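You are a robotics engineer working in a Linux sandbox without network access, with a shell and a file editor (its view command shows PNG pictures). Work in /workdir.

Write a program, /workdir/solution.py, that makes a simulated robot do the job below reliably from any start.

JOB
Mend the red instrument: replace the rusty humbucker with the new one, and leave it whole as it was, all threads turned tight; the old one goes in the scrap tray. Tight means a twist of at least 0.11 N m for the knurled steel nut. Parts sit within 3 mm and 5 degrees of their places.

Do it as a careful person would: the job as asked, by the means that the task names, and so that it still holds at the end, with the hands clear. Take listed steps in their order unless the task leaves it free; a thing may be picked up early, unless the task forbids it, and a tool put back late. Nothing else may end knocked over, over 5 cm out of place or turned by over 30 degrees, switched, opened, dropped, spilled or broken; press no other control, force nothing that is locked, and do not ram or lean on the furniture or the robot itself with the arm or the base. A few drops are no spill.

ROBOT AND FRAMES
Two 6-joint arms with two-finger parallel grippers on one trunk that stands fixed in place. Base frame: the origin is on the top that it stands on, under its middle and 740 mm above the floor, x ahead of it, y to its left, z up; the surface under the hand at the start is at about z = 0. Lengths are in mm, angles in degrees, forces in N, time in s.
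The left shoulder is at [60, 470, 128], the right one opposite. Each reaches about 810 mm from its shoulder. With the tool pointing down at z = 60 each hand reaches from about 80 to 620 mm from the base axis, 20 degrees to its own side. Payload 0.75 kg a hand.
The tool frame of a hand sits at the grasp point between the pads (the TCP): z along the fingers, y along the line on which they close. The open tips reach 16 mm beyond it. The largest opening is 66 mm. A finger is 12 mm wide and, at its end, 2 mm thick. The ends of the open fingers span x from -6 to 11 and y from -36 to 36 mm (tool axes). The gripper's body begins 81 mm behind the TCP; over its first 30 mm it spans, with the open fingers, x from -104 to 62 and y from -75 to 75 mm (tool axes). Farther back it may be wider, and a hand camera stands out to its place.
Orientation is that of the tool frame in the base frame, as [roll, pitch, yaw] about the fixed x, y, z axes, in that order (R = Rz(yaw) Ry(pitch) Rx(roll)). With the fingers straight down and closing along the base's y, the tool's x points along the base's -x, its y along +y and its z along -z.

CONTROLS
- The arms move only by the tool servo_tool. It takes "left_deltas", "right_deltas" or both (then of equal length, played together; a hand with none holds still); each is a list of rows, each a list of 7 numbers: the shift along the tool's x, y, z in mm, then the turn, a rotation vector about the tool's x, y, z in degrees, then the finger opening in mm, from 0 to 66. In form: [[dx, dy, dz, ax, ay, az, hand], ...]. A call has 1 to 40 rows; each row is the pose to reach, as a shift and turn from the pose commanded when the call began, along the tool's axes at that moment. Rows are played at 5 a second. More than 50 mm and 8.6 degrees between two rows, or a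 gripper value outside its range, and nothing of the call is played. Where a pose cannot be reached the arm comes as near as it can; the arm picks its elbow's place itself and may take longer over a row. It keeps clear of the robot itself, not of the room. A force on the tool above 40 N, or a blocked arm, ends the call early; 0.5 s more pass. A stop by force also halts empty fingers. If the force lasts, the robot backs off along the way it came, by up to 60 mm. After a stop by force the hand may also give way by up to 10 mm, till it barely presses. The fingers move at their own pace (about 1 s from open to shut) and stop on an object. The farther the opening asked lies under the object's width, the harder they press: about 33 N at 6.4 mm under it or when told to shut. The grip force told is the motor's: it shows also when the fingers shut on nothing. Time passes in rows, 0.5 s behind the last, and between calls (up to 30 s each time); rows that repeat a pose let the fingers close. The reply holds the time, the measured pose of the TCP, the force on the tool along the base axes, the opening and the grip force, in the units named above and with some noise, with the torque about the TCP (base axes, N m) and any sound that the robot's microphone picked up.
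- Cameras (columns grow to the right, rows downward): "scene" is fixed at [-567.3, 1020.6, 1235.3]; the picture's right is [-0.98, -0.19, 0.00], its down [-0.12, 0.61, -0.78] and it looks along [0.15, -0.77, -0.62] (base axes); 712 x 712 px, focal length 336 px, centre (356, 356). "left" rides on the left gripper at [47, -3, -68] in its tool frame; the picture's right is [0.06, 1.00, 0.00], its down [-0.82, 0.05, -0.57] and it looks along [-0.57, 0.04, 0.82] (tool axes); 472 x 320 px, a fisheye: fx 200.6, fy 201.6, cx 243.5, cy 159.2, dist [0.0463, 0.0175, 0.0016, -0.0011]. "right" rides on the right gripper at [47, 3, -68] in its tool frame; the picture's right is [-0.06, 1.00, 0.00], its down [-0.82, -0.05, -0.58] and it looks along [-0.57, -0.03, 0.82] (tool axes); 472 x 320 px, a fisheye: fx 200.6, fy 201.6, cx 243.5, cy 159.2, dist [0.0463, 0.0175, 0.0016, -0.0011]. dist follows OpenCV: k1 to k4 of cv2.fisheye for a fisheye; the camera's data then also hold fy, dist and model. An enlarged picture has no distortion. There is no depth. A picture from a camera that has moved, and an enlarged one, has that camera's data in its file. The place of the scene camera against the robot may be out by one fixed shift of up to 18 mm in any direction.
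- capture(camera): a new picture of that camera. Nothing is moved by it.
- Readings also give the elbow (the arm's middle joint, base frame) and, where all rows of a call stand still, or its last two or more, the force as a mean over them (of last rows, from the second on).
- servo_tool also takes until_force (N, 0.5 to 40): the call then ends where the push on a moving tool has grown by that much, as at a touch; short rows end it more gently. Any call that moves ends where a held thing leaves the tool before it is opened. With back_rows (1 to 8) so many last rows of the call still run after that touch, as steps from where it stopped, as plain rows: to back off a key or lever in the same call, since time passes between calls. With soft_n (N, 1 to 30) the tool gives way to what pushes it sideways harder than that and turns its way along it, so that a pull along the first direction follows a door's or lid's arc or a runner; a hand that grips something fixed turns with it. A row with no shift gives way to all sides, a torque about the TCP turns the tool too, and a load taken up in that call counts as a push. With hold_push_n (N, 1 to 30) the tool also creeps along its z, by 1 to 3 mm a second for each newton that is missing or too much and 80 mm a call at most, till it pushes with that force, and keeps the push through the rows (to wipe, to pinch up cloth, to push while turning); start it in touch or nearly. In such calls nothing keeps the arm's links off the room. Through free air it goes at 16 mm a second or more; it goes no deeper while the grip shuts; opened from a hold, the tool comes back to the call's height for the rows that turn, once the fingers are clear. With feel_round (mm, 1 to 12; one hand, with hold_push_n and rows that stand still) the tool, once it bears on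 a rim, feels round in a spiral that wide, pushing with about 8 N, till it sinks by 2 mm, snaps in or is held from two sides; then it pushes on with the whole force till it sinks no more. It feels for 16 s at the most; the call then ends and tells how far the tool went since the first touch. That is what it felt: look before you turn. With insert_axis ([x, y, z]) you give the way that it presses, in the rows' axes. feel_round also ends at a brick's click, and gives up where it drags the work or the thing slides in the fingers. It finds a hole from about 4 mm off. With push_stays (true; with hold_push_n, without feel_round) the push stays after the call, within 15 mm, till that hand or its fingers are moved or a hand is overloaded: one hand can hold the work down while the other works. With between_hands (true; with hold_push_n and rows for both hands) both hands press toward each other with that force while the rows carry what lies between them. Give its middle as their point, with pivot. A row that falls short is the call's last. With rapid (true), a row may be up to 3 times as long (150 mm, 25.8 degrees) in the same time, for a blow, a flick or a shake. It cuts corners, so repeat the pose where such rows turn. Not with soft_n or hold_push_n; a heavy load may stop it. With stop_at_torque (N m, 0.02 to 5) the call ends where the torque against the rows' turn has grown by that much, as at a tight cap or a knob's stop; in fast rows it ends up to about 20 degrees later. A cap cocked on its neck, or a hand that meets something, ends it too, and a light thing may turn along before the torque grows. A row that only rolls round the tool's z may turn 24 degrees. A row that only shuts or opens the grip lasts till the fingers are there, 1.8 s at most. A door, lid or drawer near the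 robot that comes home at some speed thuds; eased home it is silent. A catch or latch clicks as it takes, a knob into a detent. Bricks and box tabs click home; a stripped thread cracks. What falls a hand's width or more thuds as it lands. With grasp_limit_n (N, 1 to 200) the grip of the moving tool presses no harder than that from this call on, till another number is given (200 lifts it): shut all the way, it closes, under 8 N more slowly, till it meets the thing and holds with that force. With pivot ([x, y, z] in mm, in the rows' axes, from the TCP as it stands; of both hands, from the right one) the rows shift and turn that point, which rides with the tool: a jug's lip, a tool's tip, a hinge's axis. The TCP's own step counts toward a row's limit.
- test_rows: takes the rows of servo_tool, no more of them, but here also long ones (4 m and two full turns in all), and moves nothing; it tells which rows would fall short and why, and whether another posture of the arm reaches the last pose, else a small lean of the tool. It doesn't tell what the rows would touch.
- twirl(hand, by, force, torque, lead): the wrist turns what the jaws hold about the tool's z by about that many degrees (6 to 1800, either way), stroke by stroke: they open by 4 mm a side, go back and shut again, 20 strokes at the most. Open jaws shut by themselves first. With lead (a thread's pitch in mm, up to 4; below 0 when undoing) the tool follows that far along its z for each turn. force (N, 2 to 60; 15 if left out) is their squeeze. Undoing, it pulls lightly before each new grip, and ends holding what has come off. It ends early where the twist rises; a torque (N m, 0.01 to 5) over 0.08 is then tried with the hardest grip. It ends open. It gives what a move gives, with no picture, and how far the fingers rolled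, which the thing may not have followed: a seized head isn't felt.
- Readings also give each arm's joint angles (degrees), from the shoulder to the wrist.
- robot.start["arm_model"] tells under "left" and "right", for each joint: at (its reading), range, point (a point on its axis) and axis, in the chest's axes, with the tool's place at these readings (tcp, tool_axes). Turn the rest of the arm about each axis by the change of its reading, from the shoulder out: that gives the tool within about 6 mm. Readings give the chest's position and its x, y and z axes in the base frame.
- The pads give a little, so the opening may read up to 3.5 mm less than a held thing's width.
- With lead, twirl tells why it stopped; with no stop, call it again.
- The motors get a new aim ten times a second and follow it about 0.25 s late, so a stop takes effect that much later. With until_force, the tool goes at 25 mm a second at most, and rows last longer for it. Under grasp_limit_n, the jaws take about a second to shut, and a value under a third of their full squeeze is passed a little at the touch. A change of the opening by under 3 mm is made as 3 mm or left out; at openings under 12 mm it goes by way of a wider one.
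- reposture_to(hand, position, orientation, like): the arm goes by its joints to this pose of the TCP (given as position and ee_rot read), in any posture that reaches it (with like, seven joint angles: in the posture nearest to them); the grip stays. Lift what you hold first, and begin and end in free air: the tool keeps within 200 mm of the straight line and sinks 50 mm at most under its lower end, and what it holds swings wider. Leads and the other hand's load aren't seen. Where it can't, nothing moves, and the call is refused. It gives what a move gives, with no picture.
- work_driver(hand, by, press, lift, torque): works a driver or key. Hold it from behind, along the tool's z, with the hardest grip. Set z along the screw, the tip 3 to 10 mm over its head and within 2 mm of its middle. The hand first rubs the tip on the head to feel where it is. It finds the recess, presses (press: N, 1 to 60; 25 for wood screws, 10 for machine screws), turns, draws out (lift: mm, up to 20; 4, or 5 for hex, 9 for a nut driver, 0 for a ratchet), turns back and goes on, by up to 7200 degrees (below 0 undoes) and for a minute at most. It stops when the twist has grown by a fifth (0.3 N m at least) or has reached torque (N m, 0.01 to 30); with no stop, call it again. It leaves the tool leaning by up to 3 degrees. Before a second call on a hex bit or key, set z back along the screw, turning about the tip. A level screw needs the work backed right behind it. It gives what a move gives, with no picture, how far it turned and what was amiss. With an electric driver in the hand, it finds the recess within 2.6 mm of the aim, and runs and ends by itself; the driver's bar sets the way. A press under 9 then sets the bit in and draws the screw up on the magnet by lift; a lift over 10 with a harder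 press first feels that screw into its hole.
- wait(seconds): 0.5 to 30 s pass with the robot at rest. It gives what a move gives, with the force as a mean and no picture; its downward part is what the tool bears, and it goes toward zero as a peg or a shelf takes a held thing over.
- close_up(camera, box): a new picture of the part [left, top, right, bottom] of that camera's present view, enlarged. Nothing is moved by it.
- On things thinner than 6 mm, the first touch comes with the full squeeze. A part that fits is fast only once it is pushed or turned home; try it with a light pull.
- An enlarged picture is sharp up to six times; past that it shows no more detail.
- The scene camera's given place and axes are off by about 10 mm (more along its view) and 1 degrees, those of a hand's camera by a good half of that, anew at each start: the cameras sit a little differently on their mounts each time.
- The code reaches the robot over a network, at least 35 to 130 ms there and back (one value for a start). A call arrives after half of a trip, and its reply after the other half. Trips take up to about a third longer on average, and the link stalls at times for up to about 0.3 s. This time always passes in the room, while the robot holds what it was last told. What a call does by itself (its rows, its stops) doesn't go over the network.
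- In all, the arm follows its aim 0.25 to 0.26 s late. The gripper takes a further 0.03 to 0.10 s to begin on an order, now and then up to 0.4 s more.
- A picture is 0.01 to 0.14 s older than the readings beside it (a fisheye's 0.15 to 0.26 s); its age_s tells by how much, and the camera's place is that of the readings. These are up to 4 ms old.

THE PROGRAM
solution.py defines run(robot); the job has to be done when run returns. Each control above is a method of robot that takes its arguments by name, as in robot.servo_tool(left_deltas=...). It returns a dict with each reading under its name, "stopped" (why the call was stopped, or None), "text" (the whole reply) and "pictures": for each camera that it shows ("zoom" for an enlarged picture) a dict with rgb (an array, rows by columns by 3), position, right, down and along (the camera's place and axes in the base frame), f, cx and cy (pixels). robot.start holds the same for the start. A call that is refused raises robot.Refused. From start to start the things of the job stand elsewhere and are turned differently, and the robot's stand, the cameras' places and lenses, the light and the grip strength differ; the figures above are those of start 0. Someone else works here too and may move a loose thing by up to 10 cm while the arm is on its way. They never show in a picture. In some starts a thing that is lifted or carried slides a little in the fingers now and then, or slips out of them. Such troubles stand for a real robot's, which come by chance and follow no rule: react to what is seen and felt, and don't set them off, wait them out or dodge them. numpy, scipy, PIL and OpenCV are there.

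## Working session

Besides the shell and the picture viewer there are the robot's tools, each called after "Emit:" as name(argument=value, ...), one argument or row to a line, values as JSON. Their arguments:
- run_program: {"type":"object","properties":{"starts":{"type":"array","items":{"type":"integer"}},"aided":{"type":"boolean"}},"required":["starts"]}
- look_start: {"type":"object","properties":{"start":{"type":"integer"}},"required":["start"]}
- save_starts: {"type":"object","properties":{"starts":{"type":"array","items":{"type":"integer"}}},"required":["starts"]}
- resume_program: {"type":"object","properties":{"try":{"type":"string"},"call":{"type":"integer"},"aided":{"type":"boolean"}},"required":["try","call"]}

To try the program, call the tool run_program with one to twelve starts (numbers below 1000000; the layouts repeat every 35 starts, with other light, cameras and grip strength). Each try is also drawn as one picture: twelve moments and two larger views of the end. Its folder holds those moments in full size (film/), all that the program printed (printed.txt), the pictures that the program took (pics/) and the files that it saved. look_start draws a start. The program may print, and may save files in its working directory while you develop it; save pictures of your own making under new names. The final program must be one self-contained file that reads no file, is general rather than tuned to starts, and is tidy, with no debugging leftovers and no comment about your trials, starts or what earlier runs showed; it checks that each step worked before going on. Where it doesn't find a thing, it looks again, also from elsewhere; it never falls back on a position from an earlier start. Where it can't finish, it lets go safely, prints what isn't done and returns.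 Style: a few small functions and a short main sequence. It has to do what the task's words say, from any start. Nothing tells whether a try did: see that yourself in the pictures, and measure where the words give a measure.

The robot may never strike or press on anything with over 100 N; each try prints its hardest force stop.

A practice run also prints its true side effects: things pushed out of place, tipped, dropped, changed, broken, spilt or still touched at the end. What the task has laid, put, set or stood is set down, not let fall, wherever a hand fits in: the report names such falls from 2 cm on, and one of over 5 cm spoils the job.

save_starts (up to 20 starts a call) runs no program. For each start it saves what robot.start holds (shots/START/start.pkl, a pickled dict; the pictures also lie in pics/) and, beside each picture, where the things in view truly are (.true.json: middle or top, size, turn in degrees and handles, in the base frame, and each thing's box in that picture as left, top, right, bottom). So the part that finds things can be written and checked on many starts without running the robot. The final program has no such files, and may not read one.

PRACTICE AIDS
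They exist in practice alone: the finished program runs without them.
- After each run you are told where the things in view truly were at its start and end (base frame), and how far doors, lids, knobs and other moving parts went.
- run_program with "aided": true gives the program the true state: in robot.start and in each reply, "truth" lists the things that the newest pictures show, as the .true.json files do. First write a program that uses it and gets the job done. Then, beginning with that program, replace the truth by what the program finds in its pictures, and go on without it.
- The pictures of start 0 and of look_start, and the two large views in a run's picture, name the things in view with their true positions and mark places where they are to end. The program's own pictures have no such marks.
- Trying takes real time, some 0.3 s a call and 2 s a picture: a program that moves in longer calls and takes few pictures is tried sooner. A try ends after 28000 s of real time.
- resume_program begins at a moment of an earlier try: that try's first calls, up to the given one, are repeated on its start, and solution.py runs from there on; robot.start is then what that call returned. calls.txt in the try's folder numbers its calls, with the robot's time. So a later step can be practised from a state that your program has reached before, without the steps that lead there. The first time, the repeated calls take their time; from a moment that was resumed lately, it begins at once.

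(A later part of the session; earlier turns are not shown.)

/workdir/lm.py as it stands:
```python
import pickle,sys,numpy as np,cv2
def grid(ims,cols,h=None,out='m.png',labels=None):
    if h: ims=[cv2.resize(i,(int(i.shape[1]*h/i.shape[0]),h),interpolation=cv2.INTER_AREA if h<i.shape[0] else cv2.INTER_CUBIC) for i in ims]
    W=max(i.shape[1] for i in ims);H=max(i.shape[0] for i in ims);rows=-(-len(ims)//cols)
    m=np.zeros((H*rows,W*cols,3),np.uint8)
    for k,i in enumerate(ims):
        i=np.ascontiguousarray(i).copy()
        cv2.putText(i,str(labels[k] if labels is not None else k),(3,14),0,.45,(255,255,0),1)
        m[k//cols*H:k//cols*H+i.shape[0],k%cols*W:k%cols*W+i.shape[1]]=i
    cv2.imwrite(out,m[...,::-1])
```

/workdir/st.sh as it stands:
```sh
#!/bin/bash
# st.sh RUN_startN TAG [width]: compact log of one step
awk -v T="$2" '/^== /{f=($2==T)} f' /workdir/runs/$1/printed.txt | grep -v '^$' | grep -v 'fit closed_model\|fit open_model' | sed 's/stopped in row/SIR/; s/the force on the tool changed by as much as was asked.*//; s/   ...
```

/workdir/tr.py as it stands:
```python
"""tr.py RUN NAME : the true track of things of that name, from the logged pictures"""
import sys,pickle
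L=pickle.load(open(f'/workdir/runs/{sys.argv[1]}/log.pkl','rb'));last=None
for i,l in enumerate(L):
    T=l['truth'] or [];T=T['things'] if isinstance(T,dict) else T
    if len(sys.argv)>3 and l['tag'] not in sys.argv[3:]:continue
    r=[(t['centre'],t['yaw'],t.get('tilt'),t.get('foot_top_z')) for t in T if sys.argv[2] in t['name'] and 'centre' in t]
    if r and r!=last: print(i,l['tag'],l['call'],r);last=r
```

```bash
cd /workdir && sed -n 1,290p dev/e_job.py
```

```text
# ---------------------------------------------------------------- handling parts

TIGHT = 0.115                       # N m
FRICTION_TORQUE = 0.025             # what the turning wrist reads without a load


class Bench:
    """The two hands, the instrument's pose G, and the loose parts."""

    def __init__(self, robot):
        self.left, self.right = self.hands = [Hand(robot, side) for side in ("left", "right")]
        self.left.team = self.right.team = self.hands
        self.G, self.model = None, closed_model
        self.plate, self.rusty, self.new, self.tray = map(replace, (COVER, RUSTY, NEW, TRAY))
        self.nuts, self.knobs = [replace(NUT) for _ in POSTS], [replace(KNOB) for _ in POSTS[:2]]

    def fix(self, hand, views=None):
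        return hand.fix(self.model, self.G, views)

    def hand_for(self, post):
        """The left hand, or the right one where the post is too far for it; the other is kept away."""
        far = norm(apply(self.G, (*POSTS[post], 0))[:2] - self.left.pivots[1, :2]) > 560
        hand, other = self.hands[::-1] if far else self.hands
        rest(other)
        return hand

    def lying(self, but=None):
        """The parts that are known to lie somewhere."""
        parts = [self.plate, self.rusty, self.new, self.tray, *self.nuts, *self.knobs]
        return [part for part in parts if part.pose is not None and part not in (but, self.left.part, self.right.part)]

    def obstacles(self, but=None):
        return [part.outline() for part in self.lying(but)] + [apply(self.G, top) for top in (BODY, *FITTINGS)]

    def floor(self):
        """A map of the height at which things come to rest."""
        return covered([apply(self.G, BODY)]) * BODY_TOP

    def search(self, hand, part):
        """Find a part from above, beginning where it was seen last."""
        last = [] if part.pose is None else [part.pose]
        near = apply(part.pose, part.middle)[:2] if last else np.array([260, -260])
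        others = [other for other in self.lying(part) if other not in (self.plate, self.tray)]
        taken = covered([*(other.outline() for other in others), *(apply(self.G, top) for top in FITTINGS)])
        floor, best = self.floor(), (part.share, None)
        chance = ramp(norm(GRID - near, axis=-1), 400, 120) if last else floor == 0

        def merit(seen, share):
            if any(other.model is part.model and norm(offset(other.pose, seen)[:3]) < 9 for other in others):
                return 0
            edge_on = abs(seen[:3, 2] @ unit((seen - hand.pose @ hand.eye)[:3, 3])) < 0.3
            misled = sum(norm(lead - seen[:3, 3]) < 9 for lead in part.leads)
            return share - 0.05 * (seen[2, 2] < 0.97) - 0.2 * edge_on - 0.05 * misled - 0.3 * (1 - at(chance, seen[:2, 3]))

        hand.rise()
        here = [hand.pose] if last and norm(hand.pose[:2, 3] - near) < 90 else []
        for lookout in [*here, *lookouts(hand, near)]:
            hand.travel(lookout, None if hand.part else 66)
            views = hand.look_around()
            self.fix(hand, views)
            height = floor + 0.7 * np.ptp(part.hull[:, 2])
            allowed = chance * ~taken * View(hand.lens, hand.pose @ hand.eye).shows(relief(height))
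            for M in last + [*likely_places(top_view(views, height), part, allowed, 8)]:
                found = hand.match(part, postures(part, M, at(floor, apply(M, part.middle))), 8, 10 if last else 3)
                best = max(best, *((merit(seen, share), seen) for seen, share in found), key=lambda way: way[0])
                if best[0] > SURE + 0.06:
                    break
            if best[0] > SURE:
                break
        if best[1] is None:
            raise Failed(f"the {part.name} is nowhere to be seen")
        part.pose, part.leads = best[1], (*part.leads, best[1][:3, 3])

    def free_spot(self, hand, room, *grasps):
        """A pose on the bare mat, with so much room round it, where the hand can use these grasps."""
        wish = apply(self.G, (-120, 190, 0) if hand is self.left else (-140, -330, 0))[:2]
        for lookout in lookouts(hand, wish):
            hand.travel(lookout)
            views = hand.look_around()
            self.fix(hand, views)
            rgb, taken = top_view(views, 0), covered(self.obstacles())
            hue, distance = rgb / (rgb.sum(-1, keepdims=True) + 1), norm(GRID - wish, axis=-1)
            mat = np.median(hue[rgb.any(-1) & ~taken & (distance < 150)], axis=0)
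            bare = (norm(cv2.blur(hue, (3, 3)) - mat, axis=-1) < 0.05) & ~taken
            free = cv2.distanceTransform(bare.astype(np.uint8), cv2.DIST_L2, 5) * CELL > room
            free &= (GRID[..., 0] > 170) & (distance < 200)
            while free.any():
                spot = shift(*GRID[free][distance[free].argmin()]) @ spin(z=heading(self.G))
                if all(hand.can_reach(spot @ grasp) for grasp in grasps):
                    return spot
                free &= norm(GRID - spot[:2, 3], axis=-1) > 25
        raise Failed("there is no free spot on the mat")

    def choose_grasp(self, hand, part):
        """The plainest grasp of a loose part that is in reach and has room for the fingers."""
        points = apply(part.pose, part.hull)
        ways = grasps(part, max(points[:, 2].min(), at(self.floor(), points.mean(0))))
        obstacles = self.obstacles(part)
        for need in (4.0, 1.0, -2.0):
            for _, lying, goal in ways:
                for opening in (part.width + 12, part.width + 9):
                    if clearance(apply(goal, hand_shape(opening)), obstacles) > need and hand.can_reach(goal):
                        part.pose = lying
                        return inv(lying) @ goal, opening
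        raise Failed(f"the {part.name} lies out of the {hand.side} hand's reach")

    def approach(self, hand, part, grasp, opening):
        """Bring the open fingers round a part, looking again on the way."""
        for back, doubt in ((60, 9), (part.top - grasp[2, 3] + TIP + 8, 3)):
            hand.travel(part.pose @ grasp @ shift(z=-back), opening)
            if part.pose[2, 3] + part.top > BODY_TOP:
                self.fix(hand)
            seen = hand.see(part, part.pose, doubt)
            if seen is None:
                raise Lost(f"the {part.name} is not where it was")
            part.pose = seen
        hand.reach(part.pose @ grasp, (1.0, 1.5))

    def take(self, hand, part, grasp, opening):
        self.approach(hand, part, grasp, opening)
        excess = hand.grip(0) - part.width
        held = inv(hand.pose) @ part.pose
        slant, middle = swing((held @ part.grasp)[:3, 1], (0, 1, 0)), apply(held, part.middle)
        if not -2.5 < excess < 2.5 + norm(slant) / 8:
            raise Lost(f"the fingers missed the {part.name}")
        if excess < 1 and part is not self.plate:   # the fingers have centred it and lie flat on its flanks
            held = nudge(np.r_[0, -middle[1], 0, slant], middle) @ held
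        hand.part, hand.held = part, held
        hand.move(shift(z=30) @ hand.pose, pace=3)
        if part is not self.plate:
            hand.see_held()

    def unscrew(self, hand, nut):
        """Turn a nut off its post, stroke by stroke, and lift it clear."""
        for height in (100, 72):
            hand.travel(nut.seat @ shift(z=height - 54) @ nut.grasp, 28)
            if not self.fix(hand):
                raise Failed("the instrument is not where it was")
        hand.reach(nut.seat @ shift(z=2) @ nut.grasp, (1, 1.5))
        home = hand.joints[5]
        for stroke in range(12):
            hand.part = None
            regrip(hand, nut.seat[:2, 3], PLATE_TOP + min(2.8 + 0.8 * stroke, 6.6), -165)
            hand.roll(165, rise=0.9)
            hand.part, hand.held = nut, inv(nut.grasp)
            if stroke > 5 and hand.feel(shift(z=9) @ hand.pose, 12):
                hand.feel(shift(z=22) @ hand.pose, 12)
                hand.roll(home)
                return hand.see_held()
        hand.part = None
        raise Failed("the nut does not come off its thread")

    def pick_up(self, hand, part):
        """Take a part by its plain grasp; where it lies badly for that, first move it to a free spot."""
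        if part is self.plate:
            return self.take(hand, part, part.grasp, part.width + 14)
        if part in self.nuts and norm(offset(part.seat, part.pose)[:3] * (1, 1, 0.3)) < 3.5:
            return self.unscrew(hand, part)
        for _ in range(4):
            grasp, opening = self.choose_grasp(hand, part)
            if norm(offset(grasp, part.grasp) * (1, 1, 0.4, 1, 1, 1)) < 1.5:
                return self.take(hand, part, grasp, opening)
            lean = lean_of(grasp)
            aslant = spin(*unit(lean) * max(0, norm(lean) - 40))
            spot = self.free_spot(hand, part.width + 16, aslant @ grasp, part.grasp)
            self.take(hand, part, grasp, opening)
            self.set_down(hand, spot @ aslant)
        raise Failed(f"the {part.name} cannot be taken squarely")

    def release(self, hand):
        """Open the fingers and draw them back."""
        if hand.part:
            hand.part.pose = hand.pose @ hand.held
        hand.part = None
        hand.grip(min(max(hand.opening, hand.gap + 11), 66))
        if raised(hand.pose)[2, 3] > hand.pose[2, 3] + 15:
            hand.move(hand.pose @ shift(z=-40), pace=10)

    def set_down(self, hand, spot):
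        part, goal = hand.part, spot @ inv(hand.held)
        hand.travel(shift(z=30) @ goal)
        if hand.feel(shift(z=-20) @ goal, 6):
            raise Failed(f"the {part.name} found nothing to rest on")
        self.release(hand)
        seen = hand.see(part, part.pose, 4)
        if seen is None:
            raise Lost(f"the {part.name} is not where it was set down")
        part.pose = seen

    def handle(self, hand, part, deliver):
        """Take a part and deliver it; whenever it gets away, find it and begin again."""
        for attempt in range(10):
            try:
                if attempt and hand.part is not part:
                    self.release(hand)
                    self.search(hand, part)
                elif attempt:
                    hand.rise()
                    if part is not self.plate and hand.holds_askew():
                        self.set_down(hand, self.free_spot(hand, part.width + 16, inv(hand.held), part.grasp))
                if hand.part is not part:
                    self.pick_up(hand, part)
                return deliver()
            except (Lost, Blocked) as trouble:
                print("Trying again:", trouble)
        raise Failed(f"the {part.name} got away again and again")

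    def insert(self, hand, seat, entry, watcher=None, point=(0, 0, 0)):
        """Lower the held part onto its seat, step by step; where it catches on a rim, aim again or feel round."""
        def observe():
            if not watcher:
                self.fix(hand)
            hand.see_held(watcher)

        def goal(height):
            return shift(z=height) @ seat @ inv(hand.held)

        def miss():
            return offset(seat @ shift(*point), hand.pose @ hand.held @ shift(*point))

        def seated():
            return norm(miss()[:2]) < 3 and miss()[2] < hand.part.slack

        def lower():
            for height in range(entry - 7, 2, -7):
                hand.home_in(goal(height), (0.9, 2), apply(hand.held, point))
                hand.see_held(watcher)
                if miss()[2] > height + 3.5 or norm(miss()[3:5]) > 4:
                    return
            hand.feel(goal(-1), 8)

        hand.travel(goal(entry + 22))
        observe()
        for attempt in range(6):
            if not watcher and hand.holds_askew():
                raise Blocked(f"the {hand.part.name} has turned in the fingers")
            for height, within in ((entry + 4, (1.5, 2.5)), (entry, (0.7, 1.5))):
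                hand.reach(goal(height), within, apply(hand.held, point))
                observe()
            lower()
            upright = (hand.aim[:3, :3].T @ (0, 0, -1)).tolist()
            if attempt and not seated():
                hand.press(5, feel_round=3, insert_axis=upright)
            if seated():
                hand.press(5, insert_axis=upright)
                hand.see_held(watcher)
                if seated():
                    return
            hand.move(shift(z=entry + 6 - miss()[2]) @ hand.pose, pace=4)
            hand.see_held(watcher)
        raise Blocked(f"the {hand.part.name} does not go into its place")

    def check_seated(self, hand, part):
        for doubt in (2, 4):
            seen = hand.see(part, part.seat, doubt)
            miss = np.inf if seen is None else abs(offset(part.seat, seen)[:3]) / (3, 3, part.slack)
            if np.max(miss) < 1:
                part.pose = seen
                return
            hand.move(shift(z=25) @ hand.pose)
            self.fix(hand)
        raise Lost(f"the {part.name} does not sit in its place")

    def lay_out(self, G):
        """Note where the instrument stands, with each of its parts in place."""
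        self.G = G
        seats = [np.eye(4), PICKUP_SEAT, *[shift(*post, PLATE_TOP) for post in POSTS],
                 *[shift(*post, KNOB_SEAT) for post in POSTS[:2]]]
        for part, seat in zip([self.plate, self.rusty, *self.nuts, *self.knobs], seats):
            part.pose = part.seat = G @ seat
        self.new.seat = self.rusty.seat


def rest(hand):
    goal = down((300, 260 if hand.side == "left" else -280, 220))
    if norm(offset(hand.pose, goal)) > 30:
        hand.travel(goal)


def regrip(hand, axis, height, angle, ahead=0.0):
    """Turn the open fingers back to this wrist angle and shut them on the nut, so far ahead of the TCP."""
    for step, amount, slack in ((hand.grip, 28, 3.0), (hand.roll, angle, 1.3)):
        before = hand.joints
        step(amount)
        hand.sag[1:3] -= 0.5 * (hand.joints - before)[1:3]      # how the free arm creeps tells its sag
        goal = down((*axis, height + TIP), heading(hand.pose)) @ shift(x=-ahead)
        miss = offset(hand.pose, goal)
        if norm(miss[:2]) > slack or not -slack < miss[2] < 1.5:
```

```bash
cd /workdir && sed -n 291,530p dev/e_job.py; cat dev/z_debug.py
```

```text
            hand.reach(goal, (1, 1.3))
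    if abs(hand.grip(0) - NUT.width) > 2.5:
        raise Lost("the nut is not on its post")


def screw_down(hand, axis):
    """Turn a nut down its thread, in small steps once it resists; returns the twist that it took."""
    for stroke in range(5):
        regrip(hand, axis, PLATE_TOP + 6.8 - 0.8 * stroke, 165)
        hand.roll(-165, rise=-0.9)
    twists, taken = [0.0], [0.0]
    for _ in range(7):
        regrip(hand, axis, PLATE_TOP + 3.3, 165, ahead=1.3)
        crept = 0.0                                             # how far the pads have rolled off the nut
        while hand.joints[5] > -153 and -3 < crept < 1:
            before, step = hand.pose, 4 if max(twists[-4:]) > 0.06 else 12
            hand.roll(hand.joints[5] - step, rise=-step / 360)
            twists.append(hand.readings["wrist_torque"][2] - FRICTION_TORQUE)
            taken.append(max(taken[-1], np.mean(twists[-2:])))
            crept += (inv(before) @ hand.pose)[0, 3] * (step == 4)
            if taken[-1] > 1.6 * TIGHT or len(taken) > 30 and taken[-30] > TIGHT:
                return taken[-1]
    return taken[-1]


# ---------------------------------------------------------------- the steps of the job

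def find_instrument(bench):
    hand = bench.left
    for arm in bench.hands:
        rest(arm)
        for lean in (0, 20, -15):
            arm.move(arm.pose @ spin(y=-lean))
            if arm.calibrate():
                break
        else:
            raise Failed(f"the {arm.side} camera does not show the fingers")
    for lookout in lookouts(hand, (360, 60)):
        hand.travel(lookout)
        views = hand.look_around()
        for M in likely_places(top_view(views, PLATE_TOP), COVER, 1, 2):
            if hand.fix(closed_model, M, views):
                break
        else:
            continue
        # The wrist's reading may be degrees out, so take the instrument's heading from a move along it.
        ends = []
        for place in ((-90, 170, 170), (-90, 40, 150)):
            hand.travel(M @ down(place))
            if hand.fix(closed_model, M):
                ends.append((hand.read[:3, 3], hand.pose[:3, 3]))
        if len(ends) == 2:
            (read, seen), (read_to, seen_to) = ends
            turn = np.degrees(np.angle(complex(*(read_to - read)[:2]) / complex(*(seen_to - seen)[:2])))
            correction = nudge(np.r_[(read_to - seen_to)[:2], 0, 0, 0, turn], seen_to)
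            hand.error = offset(hand.read, correction @ hand.pose)
            return bench.lay_out(correction @ M)
    raise Failed("the red instrument is nowhere to be seen")


def find_supplies(bench):
    rest(bench.left)
    bench.search(bench.right, bench.tray)
    bench.search(bench.right, bench.new)


def take_off(bench, parts, post):
    """Take a knob or a nut off its post and set it on the mat."""
    hand, part = bench.hand_for(post), parts[post]
    spot = bench.free_spot(hand, 38, part.grasp)
    bench.handle(hand, part, lambda: bench.set_down(hand, spot))


def hold_plate_aside(bench):
    hand = bench.left
    hand.travel(bench.G @ shift(-40, 210, 64) @ inv(hand.held))


def lift_plate(bench):
    def aside():
        bench.model = open_model
        hold_plate_aside(bench)
    rest(bench.right)
    bench.handle(bench.left, bench.plate, aside)


def scrap_rusty(bench):
    hand, tray = bench.right, bench.tray

    def into_tray():
        for _ in range(4):
            turn = min(tray.turns, key=lambda turn: abs(wrap(heading(tray.pose) + turn + 90)))
            spot = tray.pose @ spin(z=turn) @ shift(0, -12, 4)
            hand.travel(raised(spot @ inv(hand.held)))
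            seen = hand.see(tray, tray.pose, 9)
            if seen is None:
                bench.search(hand, tray)
            elif norm(offset(tray.pose, seen)[:2]) < 20:
                spot, tray.pose = seen @ inv(tray.pose) @ spot, seen
                return bench.set_down(hand, spot)
            else:
                tray.pose = seen
        raise Failed("the scrap tray does not stay put")
    bench.handle(hand, bench.rusty, into_tray)


def fit_new(bench):
    hand = bench.right

    def into_cavity():
        bench.insert(hand, bench.new.seat, 17)
        bench.release(hand)
        bench.fix(hand)
        bench.check_seated(hand, bench.new)
    bench.handle(hand, bench.new, into_cavity)


def refit_plate(bench):
    hand, watcher = bench.left, bench.right
    for place in ((-126, -117, 170), (-110, -140, 190), (-140, -100, 160)):
        watcher.travel(bench.G @ down(place, 60), 66)
        watcher.anchor()
        if bench.fix(watcher):
            break
    else:
        raise Failed("the instrument is not where it was")

    def onto_posts():
        bench.insert(hand, bench.G, 29, watcher, (*POSTS[1], PLATE_TOP))
        bench.release(hand)
        bench.check_seated(watcher, bench.plate)
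    bench.handle(hand, bench.plate, onto_posts)
    bench.model = closed_model


def do_up_nut(bench, k):
    hand, nut = bench.hand_for(k), bench.nuts[k]

    def onto_thread():
        bench.insert(hand, shift(z=5) @ nut.seat, 20 if k < 2 else 8)
        axis, home, hand.part = (hand.pose @ hand.held)[:2, 3], hand.joints[5], None
        nut.pose = nut.seat
        twist = screw_down(hand, axis)
        hand.anchor()
        bench.release(hand)
        hand.roll(home)
        bench.fix(hand)
        if twist < TIGHT:
            raise Lost(f"the nut took a twist of only {twist:.2f} N m")
        bench.check_seated(hand, nut)
    bench.handle(hand, nut, onto_thread)


def push_knob_on(bench, k):
    hand, knob = bench.hand_for(k), bench.knobs[k]
    knob.seat = shift(*bench.nuts[k].pose[:2, 3], KNOB_SEAT) @ spin(z=heading(bench.G))

    def onto_shaft():
        bench.insert(hand, shift(z=0.5) @ knob.seat, 15)
        bench.release(hand)
        bench.fix(hand)
        bench.check_seated(hand, knob)
        top = shift(*knob.pose[:2, 3], KNOB_SEAT + knob.top) @ down((2.5, 0, TIP), heading(bench.G))
        for force in (23, 28, 30):
            hand.move(shift(z=12) @ top, 6)
            hand.reach(shift(z=4) @ top, (1, 2))
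            hand.feel(shift(z=-3) @ top, 6)
            snapped = "heard" in hand.press(force, 2)["text"]
            hand.move(shift(z=25) @ top, pace=10)
            if snapped:
                hand.grip(30)
                bench.fix(hand)
                return bench.check_seated(hand, knob)
        raise Failed("the knob does not snap home")
    bench.handle(hand, knob, onto_shaft)


def clear_hands(bench):
    for hand in bench.hands:
        rest(hand)


def pull_knob(bench, post):
    take_off(bench, bench.knobs, post)


def undo_nut(bench, post):
    take_off(bench, bench.nuts, post)


STEPS = [("find the instrument", find_instrument),
         ("find the scrap tray and the new humbucker", find_supplies),
         *[(f"pull knob {k + 1} off", pull_knob, k) for k in range(2)],
         *[(f"undo nut {k + 1}", undo_nut, k) for k in range(3)],
         ("lift the scratch plate", lift_plate),
         ("lay the rusty humbucker in the scrap tray", scrap_rusty),
         ("set the new humbucker in", fit_new),
         ("put the scratch plate back", refit_plate),
         *[(f"do nut {k + 1} up tight", do_up_nut, k) for k in range(3)],
         *[(f"push knob {k + 1} on", push_knob_on, k) for k in range(2)],
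         ("clear the hands", clear_hands)]


def carry_out(bench, step, *arguments):
    """Do a step; begin it again if a hand meets something or loses its load on the way."""
    for _ in range(2):
        try:
            return step(bench, *arguments)
        except (Lost, Blocked) as trouble:
            print("Beginning the step again:", trouble)
    step(bench, *arguments)


def let_go(bench, hand):
    """Lower what the hand holds until it rests, open the fingers and draw back."""
    with suppress(Failed, hand.robot.Refused):
        if hand.part:
            height = apply(hand.pose @ hand.held, hand.part.hull)[:, 2].min()
            hand.feel(shift(z=-height - 10) @ hand.pose, 8)
    with suppress(Failed, hand.robot.Refused):
        bench.release(hand)
        hand.rise()


def run(robot):
    bench = Bench(robot)
    for k, (_, *step) in enumerate(STEPS):
        try:
            carry_out(bench, *step)
        except (Failed, robot.Refused) as trouble:
            for hand in bench.hands:
                let_go(bench, hand)
            print(f"Stopped: {trouble}. Not done:", "; ".join(name for name, *_ in STEPS[k:]))
            return
    print("The humbucker is replaced and the instrument is whole again.")


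# ---------------------------------------------------------------- DEV ONLY
import pickle, base64, types, copy
np.set_printoptions(precision=2, suppress=True, linewidth=200)
LOG, MOVES = [], []
_fit, _move, _look = fit, Arm.move, Hand.picture
def fit(views, model, M, pivot, sigma, reach, **k):
    out = _fit(views, model, M, pivot, sigma, reach, **k)
    d = out[0] @ inv(M); pv = np.asarray(pivot, float)
    print(f'   fit {getattr(model, "__name__", "?")} #{[getattr(v, "id", -1) for v in views]} share {out[1]:.2f} d', apply(d, pv) - pv, rotvec(d))
    for v in views:
        if hasattr(v, 'id') and v.id < len(LOG):
            LOG[v.id]['fits'].append(dict(name=getattr(model, '__name__', '?'), M0=M, M=out[0], share=out[1], camera=v.camera, pivot=pv, sigma=sigma, reach=reach, hidden=np.packbits(v.hidden),
                                          edges=[apply(out[0], e[0]) for e in model(apply(inv(out[0]), v.camera[:3, 3]), v)]))
    return out
def move(self, goal, *a, **k):
    import sys
    out = _move(self, goal, *a, **k); m = offset(self.pose, goal)
    print(f'  {self.side[0]} {sys._getframe(1).f_code.co_name} {goal[:3, 3].round(1)} miss {m[:3].round(1)} {m[3:].round(1)} gap {self.gap} c{CALLS[0]}', TEXT[0])
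    return out
TEXT = ['']
def look(self, *a, **k):
    v = _look(self, *a, **k); v.id = len(LOG)
    LOG.append(dict(side=self.side, pic=v.lens, camera=v.camera, read=self.read, pose=self.pose, eye=self.eye, gap=self.gap, fits=[], tag=TAG[0], truth=LAST[0].get('truth'), joints=self.joints, call=CALLS[0]))
    return v
_rows = Arm.play
def rows(self, *a, **k):
    import sys
    who = sys._getframe(1).f_code.co_name
    out = _rows(self, *a, **k); TEXT[0] = extra(out)[:150]
    MOVES.append(dict(side=self.side, aim=self.aim, read=self.read, q=self.solve(self.read), qa=self.solve(self.aim), F=out[self.side + '_ft_force'], T=out[self.side + '_wrist_torque'], by=who, tag=TAG[0], text=extra(out)))
    if who not in ('move', 'tune'):
        print(f'  {self.side[0]} {who} at {self.pose[:3, 3].round(1)} j6 {self.joints[5]} F {out[self.side + "_ft_force"]} Tz {out[self.side + "_wrist_torque"][2]} gap {self.gap} c{CALLS[0]}', TEXT[0])
    return out
Arm.move, Hand.picture, Arm.play = move, look, rows
def traced(owner, name, show=lambda a, out: ''):
    f = getattr(owner, name) if owner else globals()[name]
    def g(*a, **k):
        out = f(*a, **k); print(f' > {name}', show(a, out)); return out
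    setattr(owner, name, g) if owner else globals().__setitem__(name, g)
def brief(M): return None if M is None else np.r_[M[:3, 3], heading(M), norm(swing(M[:3, 2], (0, 0, 1)))].round(1)
traced(Arm, 'tune', lambda a, o: f'{a[0].side} sag {a[0].sag} friction {a[0].friction}')
traced(Hand, 'fix', lambda a, o: f'{o} {a[0].error}')
traced(Bench, 'search', lambda a, o: f'{a[2].name} {brief(a[2].pose)}')
traced(Bench, 'free_spot', lambda a, o: brief(o))
traced(Bench, 'choose_grasp', lambda a, o: f'{brief(a[2].pose)} {offset(a[2].grasp, o[0])} {o[1]}')
traced(Bench, 'check_seated', lambda a, o: f'{a[2].name} {offset(a[2].seat, a[2].pose)}')
traced(Hand, 'see_held', lambda a, o: f'{o} {offset(inv(a[0].part.grasp), a[0].held)}')
traced(None, 'screw_down', lambda a, o: f'{o:.3f}')
TAG, CALLS, LAST, CHECK = [''], [0], [{}], {}
def tag(t): TAG[0] = t; print('==', t, 'call', CALLS[0])
def extra(reply):
    return ' | '.join(l for l in reply['text'].split('\n') if not l.startswith(("stops so far", 'left_', 'right_', 'chest', 'time_s', 'left joints', 'right joints')))
def truth(name, near=None):
    T = LAST[0].get('truth') or []; T = T['things'] if isinstance(T, dict) else T
    T = [t for t in T if t['name'] == name and 'centre' in t]
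    if near is not None: T = sorted(T, key=lambda t: norm(np.array(t['centre'][:2]) - near[:2]))[:1]
    return [(t['centre'], t['yaw'], t['tilt'], t['foot_top_z']) for t in T]
class Spy:
    def __init__(s, robot): s.__dict__['r'] = robot
    def __getattr__(s, n):
        f = getattr(s.r, n)
        if n in ('start', 'Refused'): return f
        def g(**k):
            CALLS[0] += 1
            LAST[0] = f(**k)
            return LAST[0]
        return g
class P(pickle.Pickler):
    def persistent_id(s, o):
        if isinstance(o, Spy): return 'robot'
        if isinstance(o, np.ndarray) and o.ndim == 3 and o.shape[2] == 3 and o.shape[0] > 100: return ('im',) + o.shape
        if isinstance(o, type) and globals().get(o.__name__) is o: return ('g', o.__name__)
        if isinstance(o, types.FunctionType) and globals().get(o.__name__) is o: return ('g', o.__name__)
def freeze(o):
    import io; b = io.BytesIO(); P(b).dump(o); return b.getvalue()
def thaw(b, robot):
    import io
    class U(pickle.Unpickler):
        def persistent_load(s, p):
            return robot if p == 'robot' else globals()[p[1]] if p[0] == 'g' else np.zeros(p[1:], np.uint8)
    return U(io.BytesIO(b)).load()
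RESUME, STOP = None, ()
def steps():
    names = 'find supplies pull0 pull1 undo0 undo1 undo2 lift scrap new refit nut0 nut1 nut2 knob0 knob1 clear'.split()
    return [(n, *s[1:]) for n, s in zip(names, STEPS)]
def run(robot):
    robot = Spy(robot)
    try:
        if RESUME:
            name, CALLS[0], blob = RESUME
            job = thaw(base64.b64decode(blob), robot)
            todo = steps()[[s[0] for s in steps()].index(name):]
        else:
            job, todo = Bench(robot), steps()
        for name, step, *args in todo:
            tag(name)
            CHECK[name] = (CALLS[0], freeze(job))
            if name in STOP: break
            carry_out(job, step, *args)
        print('FINISHED')
    except Failed as e:
        import traceback; print('FAILED', TAG[0], e, '||', extra(LAST[0])[:300], [f.name for f in traceback.extract_tb(e.__traceback__)])
    except Exception:
        import traceback; print('FAILED CRASH', TAG[0], traceback.format_exc())
    finally:
        for l in LOG:
            l['pic'] = dict(l['pic']); l['pic']['rgb'] = cv2.imencode('.png', l['pic']['rgb'])[1]
        pickle.dump(LOG, open('log.pkl', 'wb'))
        pickle.dump(MOVES, open('moves.pkl', 'wb'))
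        pickle.dump(CHECK, open('check.pkl', 'wb'))
        print('. ' * 5 + '\n' * 3000)
```

```bash
cd /workdir && ./st.sh 049_start12 pull1 190 | head -90; python3 tr.py 049_start12 knob pull0 pull1 | head -60
```

```text
== pull1 call 94
 l travel [250. 180.9 200. ] miss [ 0.4 -1.8 0. ] [-0.2 -0. -0.1] gap 30.8 c95 
 > fix True [-0.91 -1.9 -0.48 -0.54 -1.83 0.67]
 > free_spot [198. 186. 0. 0.4 0. ]
 > choose_grasp [271.4 19. 62. 0.4 0. ] [ 0. 0. 0. -0. 0. -0.] 32.0
 l travel [271.4 19. 142. ] miss [-0.9 -1.4 3.2] [-0.2 -0.1 -0.2] gap 30.8 c100 
 > tune left sag [ 0.07 -0.91 -0.78 -0.09 0.2 0.08] friction [0.09 0.75 0.38 0.12 0.24 0.14]
 l travel [271.4 19. 142. ] miss [-0.1 -0.7 -0.7] [-0.2 -0.3 0. ] gap 30.8 c106 
 > fix True [ 0.05 -0.14 -2.01 -0.65 -1.71 0.86]
 fit knob_model #[34] share 0.91 d [ 0.53 0.2 -0.45] [-0.14 -0.15 -0.2 ]
 l travel [271.9 19.3 103.3] miss [0. 0.1 1.2] [-0. -0. 0.1] gap 30.8 c110 
 > fix True [ 0.13 -1.21 -1.57 -0.03 -1.67 0.86]
 fit knob_model #[37] share 0.83 d [-0.35 -0.58 0.57] [ 0.78 -0.03 -0.01]
 l feel [271.6 18.5 82.1] miss [ 0. -0.2 -0.2] [ 0.4 -0. 0.1] gap 30.8 c114 
 l grip at [271.7 18.3 82.2] j6 63.4 F [-1.2, 1.7, -0.6] Tz 0.03 gap 19.9 c115 
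 l take [271.7 18.3 112.2] miss [ 0.1 -0.2 3.3] [-0.3 -0.2 -0. ] gap 19.9 c116 heard: pop
 fit knob_model #[38] share 0.73 d [0.17 0.34 0.34] [ 0.06 -0.06 -0. ]
 > see_held True [ 0.08 0.12 0.49 -0.1 0.27 0.02]
 l rise [271.6 18.7 136. ] miss [0.3 0. 5. ] [-0.6 -0.4 0.1] gap 17.7 c118 
Trying again: the knob slipped out of the fingers
 l grip at [271.7 18.3 131.1] j6 63.4 F [-0.2, 0.1, -1.5] Tz 0.0 gap 11.0 c121 
 l travel [271.7 18.3 131.1] miss [ 0. 0. -0.1] [0. 0. 0.] gap 65.6 c122 
 > fix True [-0.08 -1.83 -2.03 0.2 -1.81 0.95]
 fit knob_model #[41] share 0.60 d [ 6.73 1.44 -16.28] [ -3.27 -10.09 4.31]
  ( #[41] 33 best 0.64 )
 fit knob_model #[42] share 0.47 d [ 6.24 -2.49 3.24] [6.6 1.05 0.58]
  ( #[42] 33 best 0.52 )
 fit knob_model #[43] share 0.08 d [-0.51 2.42 2.17] [ 1.43 -5.15 -0.08]
  ( #[43] 33 best 0.46 )
 fit knob_model #[44] share 0.09 d [4.1 0.55 4.36] [-1.9 5.86 -0.1 ]
  ( #[44] 33 best 0.46 )
 fit knob_model #[45] share 0.32 d [-1.99 -3.73 -7.77] [ 9.33 2.24 -2.54]
  ( #[45] 33 best 0.55 )
 fit knob_model #[46] share 0.32 d [ 5.06 -4.15 -10.05] [ 4.99 -1.86 -2.31]
  ( #[46] 33 best 0.60 )
 fit knob_model #[47] share 0.23 d [-15.12 2.51 3.58] [-17.48 0.74 1.9 ]
  ( #[47] 33 best 0.39 )
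 fit knob_model #[48] share 0.39 d [ 2.78 -2.39 8.68] [-1.89 -8.16 -1.24]
  ( #[48] 33 best 0.85 )
 > search knob [255.7 60.9 52.8 -7. 1.7]
 > choose_grasp [255.7 60.9 52.8 -7. 1.7] [ 0. 0. 0. -0. 0. 0.] 32.0
 l travel [253.5 59.9 136. ] miss [-1.6 -0.4 0.2] [ 0.2 0.1 -0.3] gap 31.6 c134 
 l travel [253.5 59.9 132.7] miss [ 0.2 0.6 -1.5] [ 0.3 0.2 -0. ] gap 31.6 c135 
 > fix True [ 0.12 -1.28 -1.66 -0.2 -1.71 0.77]
 fit knob_model #[51] share 0.83 d [0.02 0.14 0.17] [-0.52 0.84 0.33]
 l travel [255.1 60.8 94.6] miss [-0.3 1.4 -0.5] [ 0.3 0.3 -0. ] gap 31.6 c139 
 > fix True [-0.13 -1.23 -0.85 -0.09 -1.54 0.73]
 fit knob_model #[54] share 0.81 d [-0.11 -0.14 0.18] [ 0.43 0.07 -0.28]
 l feel [255.2 60.6 73.1] miss [-0.2 0.4 -0. ] [ 0.1 -0. -0.3] gap 31.6 c143 
 l grip at [255.2 61.3 72.3] j6 56.5 F [-0.6, 1.6, 0.9] Tz 0.03 gap 19.7 c144 
 l take [255.2 61.3 102.3] miss [ 0.1 -0.4 0.9] [-0.5 -0.2 -0. ] gap 19.7 c145 
 fit knob_model #[55] share 0.84 d [ 0.38 0.06 -0.03] [-0.06 0.39 0.01]
 > see_held True [-0.28 0.07 -0.52 0.08 0.27 0.04]
 l rise [255.3 61.7 136. ] miss [0.1 0.1 0.5] [-0.4 -0.2 0. ] gap 19.7 c147 
 l travel [197.6 185.9 136. ] miss [-0.3 -0.7 -2.7] [ 0.3 0.3 -0.2] gap 19.7 c148 
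Trying again: the knob slipped out of the fingers
 l grip at [198.9 186.5 49.9] j6 62.5 F [-0.4, 0.5, -1.4] Tz 0.06 gap 11.0 c151 
 l release [198.5 186.3 89.9] miss [ 0.1 -0.8 -1.3] [0.1 0. 0. ] gap 11.0 c152 
 l rise [198.4 187.2 136. ] miss [ 0.3 -0.1 -2. ] [0.1 0. 0.1] gap 11.0 c153 
 l travel [198.1 187.3 138. ] miss [ 0. 0. -0.4] [-0. 0. 0.] gap 65.8 c154 
 > fix False [-0.13 -1.23 -0.85 -0.09 -1.54 0.73]
 fit knob_model #[58] share 0.54 d [13.58 3.33 -3.79] [-0.14 7.23 -4.36]
  ( #[58] 33 best 0.63 )
 fit knob_model #[59] share 0.43 d [ 2.39 -2.89 -1.55] [ 4.01 -6.16 5.5 ]
  ( #[59] 33 best 0.48 )
 fit knob_model #[60] share 0.24 d [ 7.33 -1.34 6.96] [-3.01 -3.91 -0.18]
  ( #[60] 33 best 0.48 )
 fit knob_model #[61] share 0.34 d [ 5.19 -12.61 2.83] [-3.99 -7.59 -0.94]
  ( #[61] 33 best 0.48 )
 fit knob_model #[62] share 0.32 d [5.71 4.51 1.46] [-9.05 -1.91 -2.44]
  ( #[62] 33 best 0.50 )
 fit knob_model #[63] share 0.30 d [-13.06 -4.66 -7.72] [-7.71 -3.24 -0.23]
  ( #[63] 33 best 0.32 )
 fit knob_model #[64] share 0.29 d [0.83 6.18 4.91] [-7.98 -6.23 -0.82]
  ( #[64] 33 best 0.51 )
 fit knob_model #[65] share 0.41 d [ 2.03 -11.35 7.57] [11.17 -1.93 -0.11]
  ( #[65] 33 best 0.49 )
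 fit knob_model #[66] share 0.25 d [13.39 0.24 5.14] [-11.4 -5.18 0.4 ]
  ( #[66] 33 best 0.43 )
 l travel [250. 186.2 200. ] miss [0.4 1.2 3.6] [-0.5 -0.6 -0.2] gap 65.8 c166 
 > tune left sag [ 0.1 -0.63 -0.51 -0.08 -0.04 0.06] friction [0.14 0.62 0.41 0.13 0.21 0.14]
 l travel [250. 186.2 200. ] miss [-0.2 0.5 -0.7] [0.2 0. 0.2] gap 65.8 c172 
 > fix True [-0.9 -2.07 -0.66 -0.55 -1.86 0.67]
 fit knob_model #[69] share 0.00 d [0. 0. 0.] [ 0. 0. -0.]
  ( #[69] 33 best 0.00 )
 fit knob_model #[70] share 0.38 d [-0.62 -2.46 7.42] [ 9.2 -4.88 0.78]
  ( #[70] 33 best 0.51 )
 fit knob_model #[71] share 0.41 d [ 5.49 -6.74 4.39] [-7.6 1.91 -0.37]
  ( #[71] 33 best 0.57 )
 fit knob_model #[72] share 0.34 d [4.89 3.45 8.97] [-5.52 5.29 1.77]
20 pull0 66 [([277.0, 65.0, 71.0], -90.0, 0, [62.0, 80.0]), ([270.0, 15.0, 71.0], -90.0, 0, [62.0, 80.0])]
28 pull0 82 [([277.0, 66.0, 97.0], -90.0, 1, [87.0, 106.0]), ([270.0, 15.0, 71.0], -90.0, 0, [62.0, 80.0])]
29 pull0 94 [([246.0, 176.0, 9.0], -91.0, 0, [0.0, 18.0]), ([270.0, 15.0, 71.0], -90.0, 0, [62.0, 80.0])]
38 pull1 117 [([246.0, 176.0, 9.0], -91.0, 0, [0.0, 18.0]), ([270.0, 15.0, 98.0], -90.0, 0, [89.0, 107.0])]
39 pull1 123 [([246.0, 176.0, 9.0], -91.0, 0, [0.0, 18.0]), ([254.0, 57.0, 62.0], -90.0, 0, [53.0, 71.0])]
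55 pull1 146 [([246.0, 176.0, 9.0], -91.0, 0, [0.0, 18.0]), ([254.0, 59.0, 91.0], -90.0, 1, [82.0, 100.0])]
56 pull1 155 [([246.0, 176.0, 9.0], -91.0, 0, [0.0, 18.0]), ([212.0, 185.0, 10.0], -87.0, 89, [0.0, 21.0])]
89 pull1 205 [([246.0, 176.0, 39.0], -90.0, 0, [30.0, 48.0]), ([212.0, 185.0, 10.0], -87.0, 89, [0.0, 21.0])]
90 pull1 217 [([152.0, 183.0, 10.0], 93.0, 89, [-3.0, 23.0]), ([212.0, 185.0, 10.0], -87.0, 89, [0.0, 21.0])]
```

```bash
cd /workdir && cat tr.py sh.py; ls runs/049_start12 | head; ls runs/049_start12/film
```

```text
"""tr.py RUN NAME : the true track of things of that name, from the logged pictures"""
import sys,pickle
L=pickle.load(open(f'/workdir/runs/{sys.argv[1]}/log.pkl','rb'));last=None
for i,l in enumerate(L):
    T=l['truth'] or [];T=T['things'] if isinstance(T,dict) else T
    if len(sys.argv)>3 and l['tag'] not in sys.argv[3:]:continue
    r=[(t['centre'],t['yaw'],t.get('tilt'),t.get('foot_top_z')) for t in T if sys.argv[2] in t['name'] and 'centre' in t]
    if r and r!=last: print(i,l['tag'],l['call'],r);last=r
"""show logged views: sh.py RUN id id ... [-c cols] [-H h]"""
import sys,pickle,cv2,numpy as np,argparse
from lm import grid
exec(open('/workdir/dev/a_geo.py').read())
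def load(run):
    L=pickle.load(open(f'/workdir/runs/{run}/log.pkl','rb'))
    for l in L:l['pic']['rgb']=cv2.imdecode(l['pic']['rgb'],1)
    return L
def overlay(l,fits=True):
    im=l['pic']['rgb'].copy()
    for f,col in zip(l['fits'] if fits else [],[(0,255,0),(255,0,255),(0,255,255),(255,128,0)]*5):
        v=View(l['pic'],f['camera'])
        for X in f['edges']:
            for a in v.project(X)[v.shows(X)]: cv2.circle(im,tuple((a*16).round().astype(int)),12,col,-1,cv2.LINE_AA,4)
    return im
if __name__=='__main__':
    p=argparse.ArgumentParser();p.add_argument('run');p.add_argument('ids',nargs='*',type=int);p.add_argument('-c',type=int,default=4);p.add_argument('-H',type=int,default=330);p.add_argument('-n',action='store_true');a=p.parse_args()
    L=load(a.run);ids=a.ids or range(len(L))
    grid([overlay(L[i],not a.n) for i in ids],a.c,a.H,labels=[f'{i} {L[i]["tag"]}' for i in ids])
calls.txt
check.pkl
film
film.png
log.pkl
moves.pkl
pics
printed.txt
solution.py
00_0s.png
01_33s.png
02_77s.png
03_112s.png
04_174s.png
05_241s.png
06_372s.png
07_516s.png
08_637s.png
09_744s.png
10_917s.png
11_1040s.png
```

```bash
cd /workdir && ./st.sh 049_start12 pull1 190 | sed -n '90,260p' | grep -v '^ fit knob_model #\[[0-9]*\] share 0.[0-5]' 
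```

```text
  ( #[72] 33 best 0.39 )
  ( #[73] 33 best 0.41 )
  ( #[74] 33 best 0.92 )
  ( #[75] 33 best 0.64 )
  ( #[76] 33 best 0.50 )
  ( #[77] 33 best 0.41 )
 l travel [250. 206.2 200. ] miss [-1. 0. 0.7] [-0. 0.2 -0.2] gap 65.8 c184 
 l travel [250. 206.2 200. ] miss [-0.1 0.3 0.4] [-0.1 0.2 0.1] gap 65.8 c185 
 > fix False [-0.9 -2.07 -0.66 -0.55 -1.86 0.67]
 fit knob_model #[80] share 0.67 d [15.23 -1.37 5.09] [-0.22 1.78 -0.08]
  ( #[80] 33 best 0.70 )
  ( #[81] 33 best 0.44 )
 fit knob_model #[82] share 0.71 d [-0.27 -0.17 1.02] [-4.51 3.27 4.36]
  ( #[82] 33 best 0.75 )
  ( #[83] 33 best 0.84 )
  ( #[84] 33 best 0.50 )
  ( #[85] 33 best 0.59 )
 fit knob_model #[86] share 1.00 d [-0.82 4.42 6.1 ] [-4.4 -2.67 -0.99]
  ( #[86] 33 best 1.00 )
 > search knob [247.6 171.7 6.1 -1.1 5.2]
 > choose_grasp [247.6 171.7 6.1 89.1 5.2] [ 0. 0. 0. 0. -0. -0.] 32.0
 l travel [243.9 177.9 135.9] miss [0.3 0.4 2.4] [-0.4 -0. 0.3] gap 31.8 c196 
 l travel [243.9 177.9 85.8] miss [0.6 0.6 0.3] [-0.2 -0. 0.2] gap 31.8 c197 
 fit knob_model #[87] share 0.85 d [-0.63 5.7 -5.35] [ 4.46 1.91 -0.43]
 l travel [246.1 178.1 42.4] miss [-0.3 -0.1 0.2] [-0.2 0.1 -0. ] gap 31.8 c199 
 fit knob_model #[88] share 0.79 d [-0.22 0.22 -0.39] [-0.03 -0.1 0.72]
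 l feel [246.2 178.3 20.4] miss [0.3 0.9 0.7] [ 0.2 -0. 0.1] gap 31.8 c201 
 l home_in [246.2 178.3 20.4] miss [0.4 0.8 0.9] [ 0.3 -0.1 0.1] gap 31.8 c202 
 l grip at [245.8 177.5 19.6] j6 144.7 F [-0.8, 2.2, 0.1] Tz 0.02 gap 19.2 c203 
 l take [245.8 177.5 49.6] miss [0.2 0. 0.6] [ 0.1 0.2 -0.1] gap 19.2 c204 
 fit knob_model #[89] share 0.79 d [ 0.72 -0.01 0.82] [0.11 0.3 0. ]
 > see_held True [-0.63 0.15 -1.14 -0.34 -0.2 0. ]
 l rise [246.4 177.8 136. ] miss [1.1 0.4 0.7] [ 0. -0.1 0.2] gap 19.2 c206 
 l travel [197.4 186. 136. ] miss [ 1.2 1.2 -1.6] [ 0.3 -0.1 0.1] gap 19.2 c207 
 l travel [197.4 186. 48.9] miss [ 0.5 0.6 -0.8] [0.1 0.1 0.1] gap 19.2 c208 
 l feel [197.4 186. -1.1] miss [ 0.6 0.5 -40.5] [ 0.1 -0. 0.1] gap 19.2 c210 SIR 6 (left hand): 
 l feel [197.4 186. -1.1] miss [ 0.8 0.7 -40.3] [ 0.2 -0.1 0. ] gap 19.2 c212 SIR 3 (left hand): 
 l feel [197.4 186. -1.1] miss [ 2.1 0.5 -39.2] [ 0. -0.3 0.1] gap 19.1 c214 SIR 3 (left hand): 
 l grip at [195.4 185.4 38.1] j6 61.0 F [-0.2, -0.7, 0.1] Tz 0.04 gap 30.1 c215 
 l release [195.8 185.7 78.1] miss [-0. 0.3 -0.8] [-0.3 -0.2 0.1] gap 30.1 c216 
Trying again: the knob is not where it was set down
 l grip at [195.9 185. 79.3] j6 61.1 F [0.9, -1.5, -0.8] Tz 0.01 gap 41.1 c218 
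 l release [196.3 185.1 119.3] miss [ 1.1 -0.1 -0.6] [ 0.2 -0.1 0.2] gap 41.1 c219 
 l rise [195.2 185.2 136. ] miss [ 0.2 0.1 -0. ] [ 0. -0. -0.1] gap 41.1 c220 
 l travel [195. 185.1 136. ] miss [-0.2 0.2 -0.2] [-0. 0. -0.] gap 66.0 c221 
 > fix False [-0.9 -2.07 -0.66 -0.55 -1.86 0.67]
  ( #[93] 33 best 0.62 )
 fit knob_model #[94] share 0.60 d [ 1.4 -4.31 3.5 ] [ 1.9 0.26 -0.97]
  ( #[94] 33 best 0.69 )
  ( #[95] 33 best 0.53 )
  ( #[96] 33 best 0.41 )
  ( #[97] 33 best 0.61 )
  ( #[98] 33 best 0.55 )
  ( #[99] 33 best 0.51 )
  ( #[100] 33 best 0.54 )
  ( #[101] 33 best 0.67 )
 l travel [250. 185.5 200. ] miss [1.2 0.2 4.1] [-0.7 -0.6 0. ] gap 66.0 c233 
 l travel [250. 185.5 200. ] miss [-0.2 -0.6 0.1] [-0. -0.1 -0. ] gap 66.0 c234 
 > fix True [-1.2 -1.65 0.13 -0.35 -1.73 0.72]
  ( #[104] 33 best 0.00 )
  ( #[105] 33 best 0.57 )
  ( #[106] 33 best 0.47 )
  ( #[107] 33 best 0.49 )
  ( #[108] 33 best 0.41 )
  ( #[109] 33 best 0.51 )
  ( #[110] 33 best 0.92 )
  ( #[111] 33 best 0.58 )
  ( #[112] 33 best 0.44 )
 l travel [250. 205.5 200. ] miss [-1.2 0.3 1.4] [-0.2 0. 0.2] gap 66.0 c246 
 l travel [250. 205.5 200. ] miss [-0.4 -0.2 1.2] [-0.3 -0.1 -0.1] gap 66.0 c247 
 > fix False [-1.2 -1.65 0.13 -0.35 -1.73 0.72]
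  ( #[115] 33 best 0.76 )
  ( #[116] 33 best 0.43 )
 fit knob_model #[117] share 0.67 d [-1.07 -2.01 -0.42] [-2.43 3.69 -0.59]
  ( #[117] 33 best 0.72 )
  ( #[118] 33 best 0.64 )
  ( #[119] 33 best 0.47 )
  ( #[120] 33 best 0.51 )
  ( #[121] 33 best 0.53 )
  ( #[122] 33 best 0.67 )
  ( #[123] 33 best 0.57 )
 > search knob [212.3 181.3 -3.2 1. 3. ]
 > choose_grasp [212.3 181.3 -3.2 1. 3. ] [-0.02 -0.08 1.58 -0. 0. 0. ] 32.0
 l travel [213.4 185.3 136. ] miss [ 0.2 0.1 -1.3] [ 0.2 0. -0.1] gap 32.0 c260 
 l travel [213.4 185.3 78.3] miss [0.3 0.4 1.5] [-0.2 0. -0.1] gap 32.0 c261 
  ( #[125] 8 best 0.57 )
Trying again: the knob is not where it was
 l grip at [213.4 184.5 76.3] j6 57.6 F [0.5, -2.0, 0.7] Tz 0.08 gap 43.0 c264 
 l release [214. 186.5 116.3] miss [ 0.1 -0.5 -0.3] [-0. 0.2 0.2] gap 43.0 c265 
 l rise [213.9 186.9 136. ] miss [-0.1 -0.1 -0.5] [ 0. -0. -0.1] gap 43.0 c266 
 l travel [214. 187. 136.4] miss [-0.4 0.1 -0.2] [ 0.1 0.1 -0. ] gap 66.0 c267 
 > fix False [-1.2 -1.65 0.13 -0.35 -1.73 0.72]
  ( #[128] 33 best 0.64 )
  ( #[129] 33 best 0.71 )
  ( #[130] 33 best 0.53 )
  ( #[131] 33 best 0.49 )
  ( #[132] 33 best 0.40 )
  ( #[133] 33 best 0.50 )
  ( #[134] 33 best 0.38 )
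  ( #[135] 33 best 0.59 )
  ( #[136] 33 best 0.44 )
 l travel [250. 181.7 200. ] miss [0.4 0.6 2.8] [-0.2 -0.5 -0.1] gap 66.0 c279 
 l travel [250. 181.7 200. ] miss [ 0.5 0.1 -0.1] [-0.1 -0.1 -0.1] gap 66.0 c280 
 > fix True [-0.65 -2.23 -0.73 -0.57 -1.88 0.64]
  ( #[139] 33 best 0.98 )
  ( #[140] 33 best 0.57 )
  ( #[141] 33 best 0.47 )
  ( #[142] 33 best 0.42 )
  ( #[143] 33 best 0.40 )
  ( #[144] 33 best 0.53 )
  ( #[145] 33 best 0.62 )
  ( #[146] 33 best 0.97 )
  ( #[147] 33 best 0.49 )
 l travel [250. 201.7 200. ] miss [-1. 0.2 1.4] [ 0.1 -0. -0. ] gap 66.0 c292 
 l travel [250. 201.7 200. ] miss [0.2 0.6 1. ] [-0.3 -0.1 -0.1] gap 66.0 c293 
```

```bash
cd /workdir && rm -f m.png && python3 sh.py 049_start12 56 57 58 59 67 68 69 70 71 72 73 74 -n -c 4 -H 300
```

```text
(no output)
```

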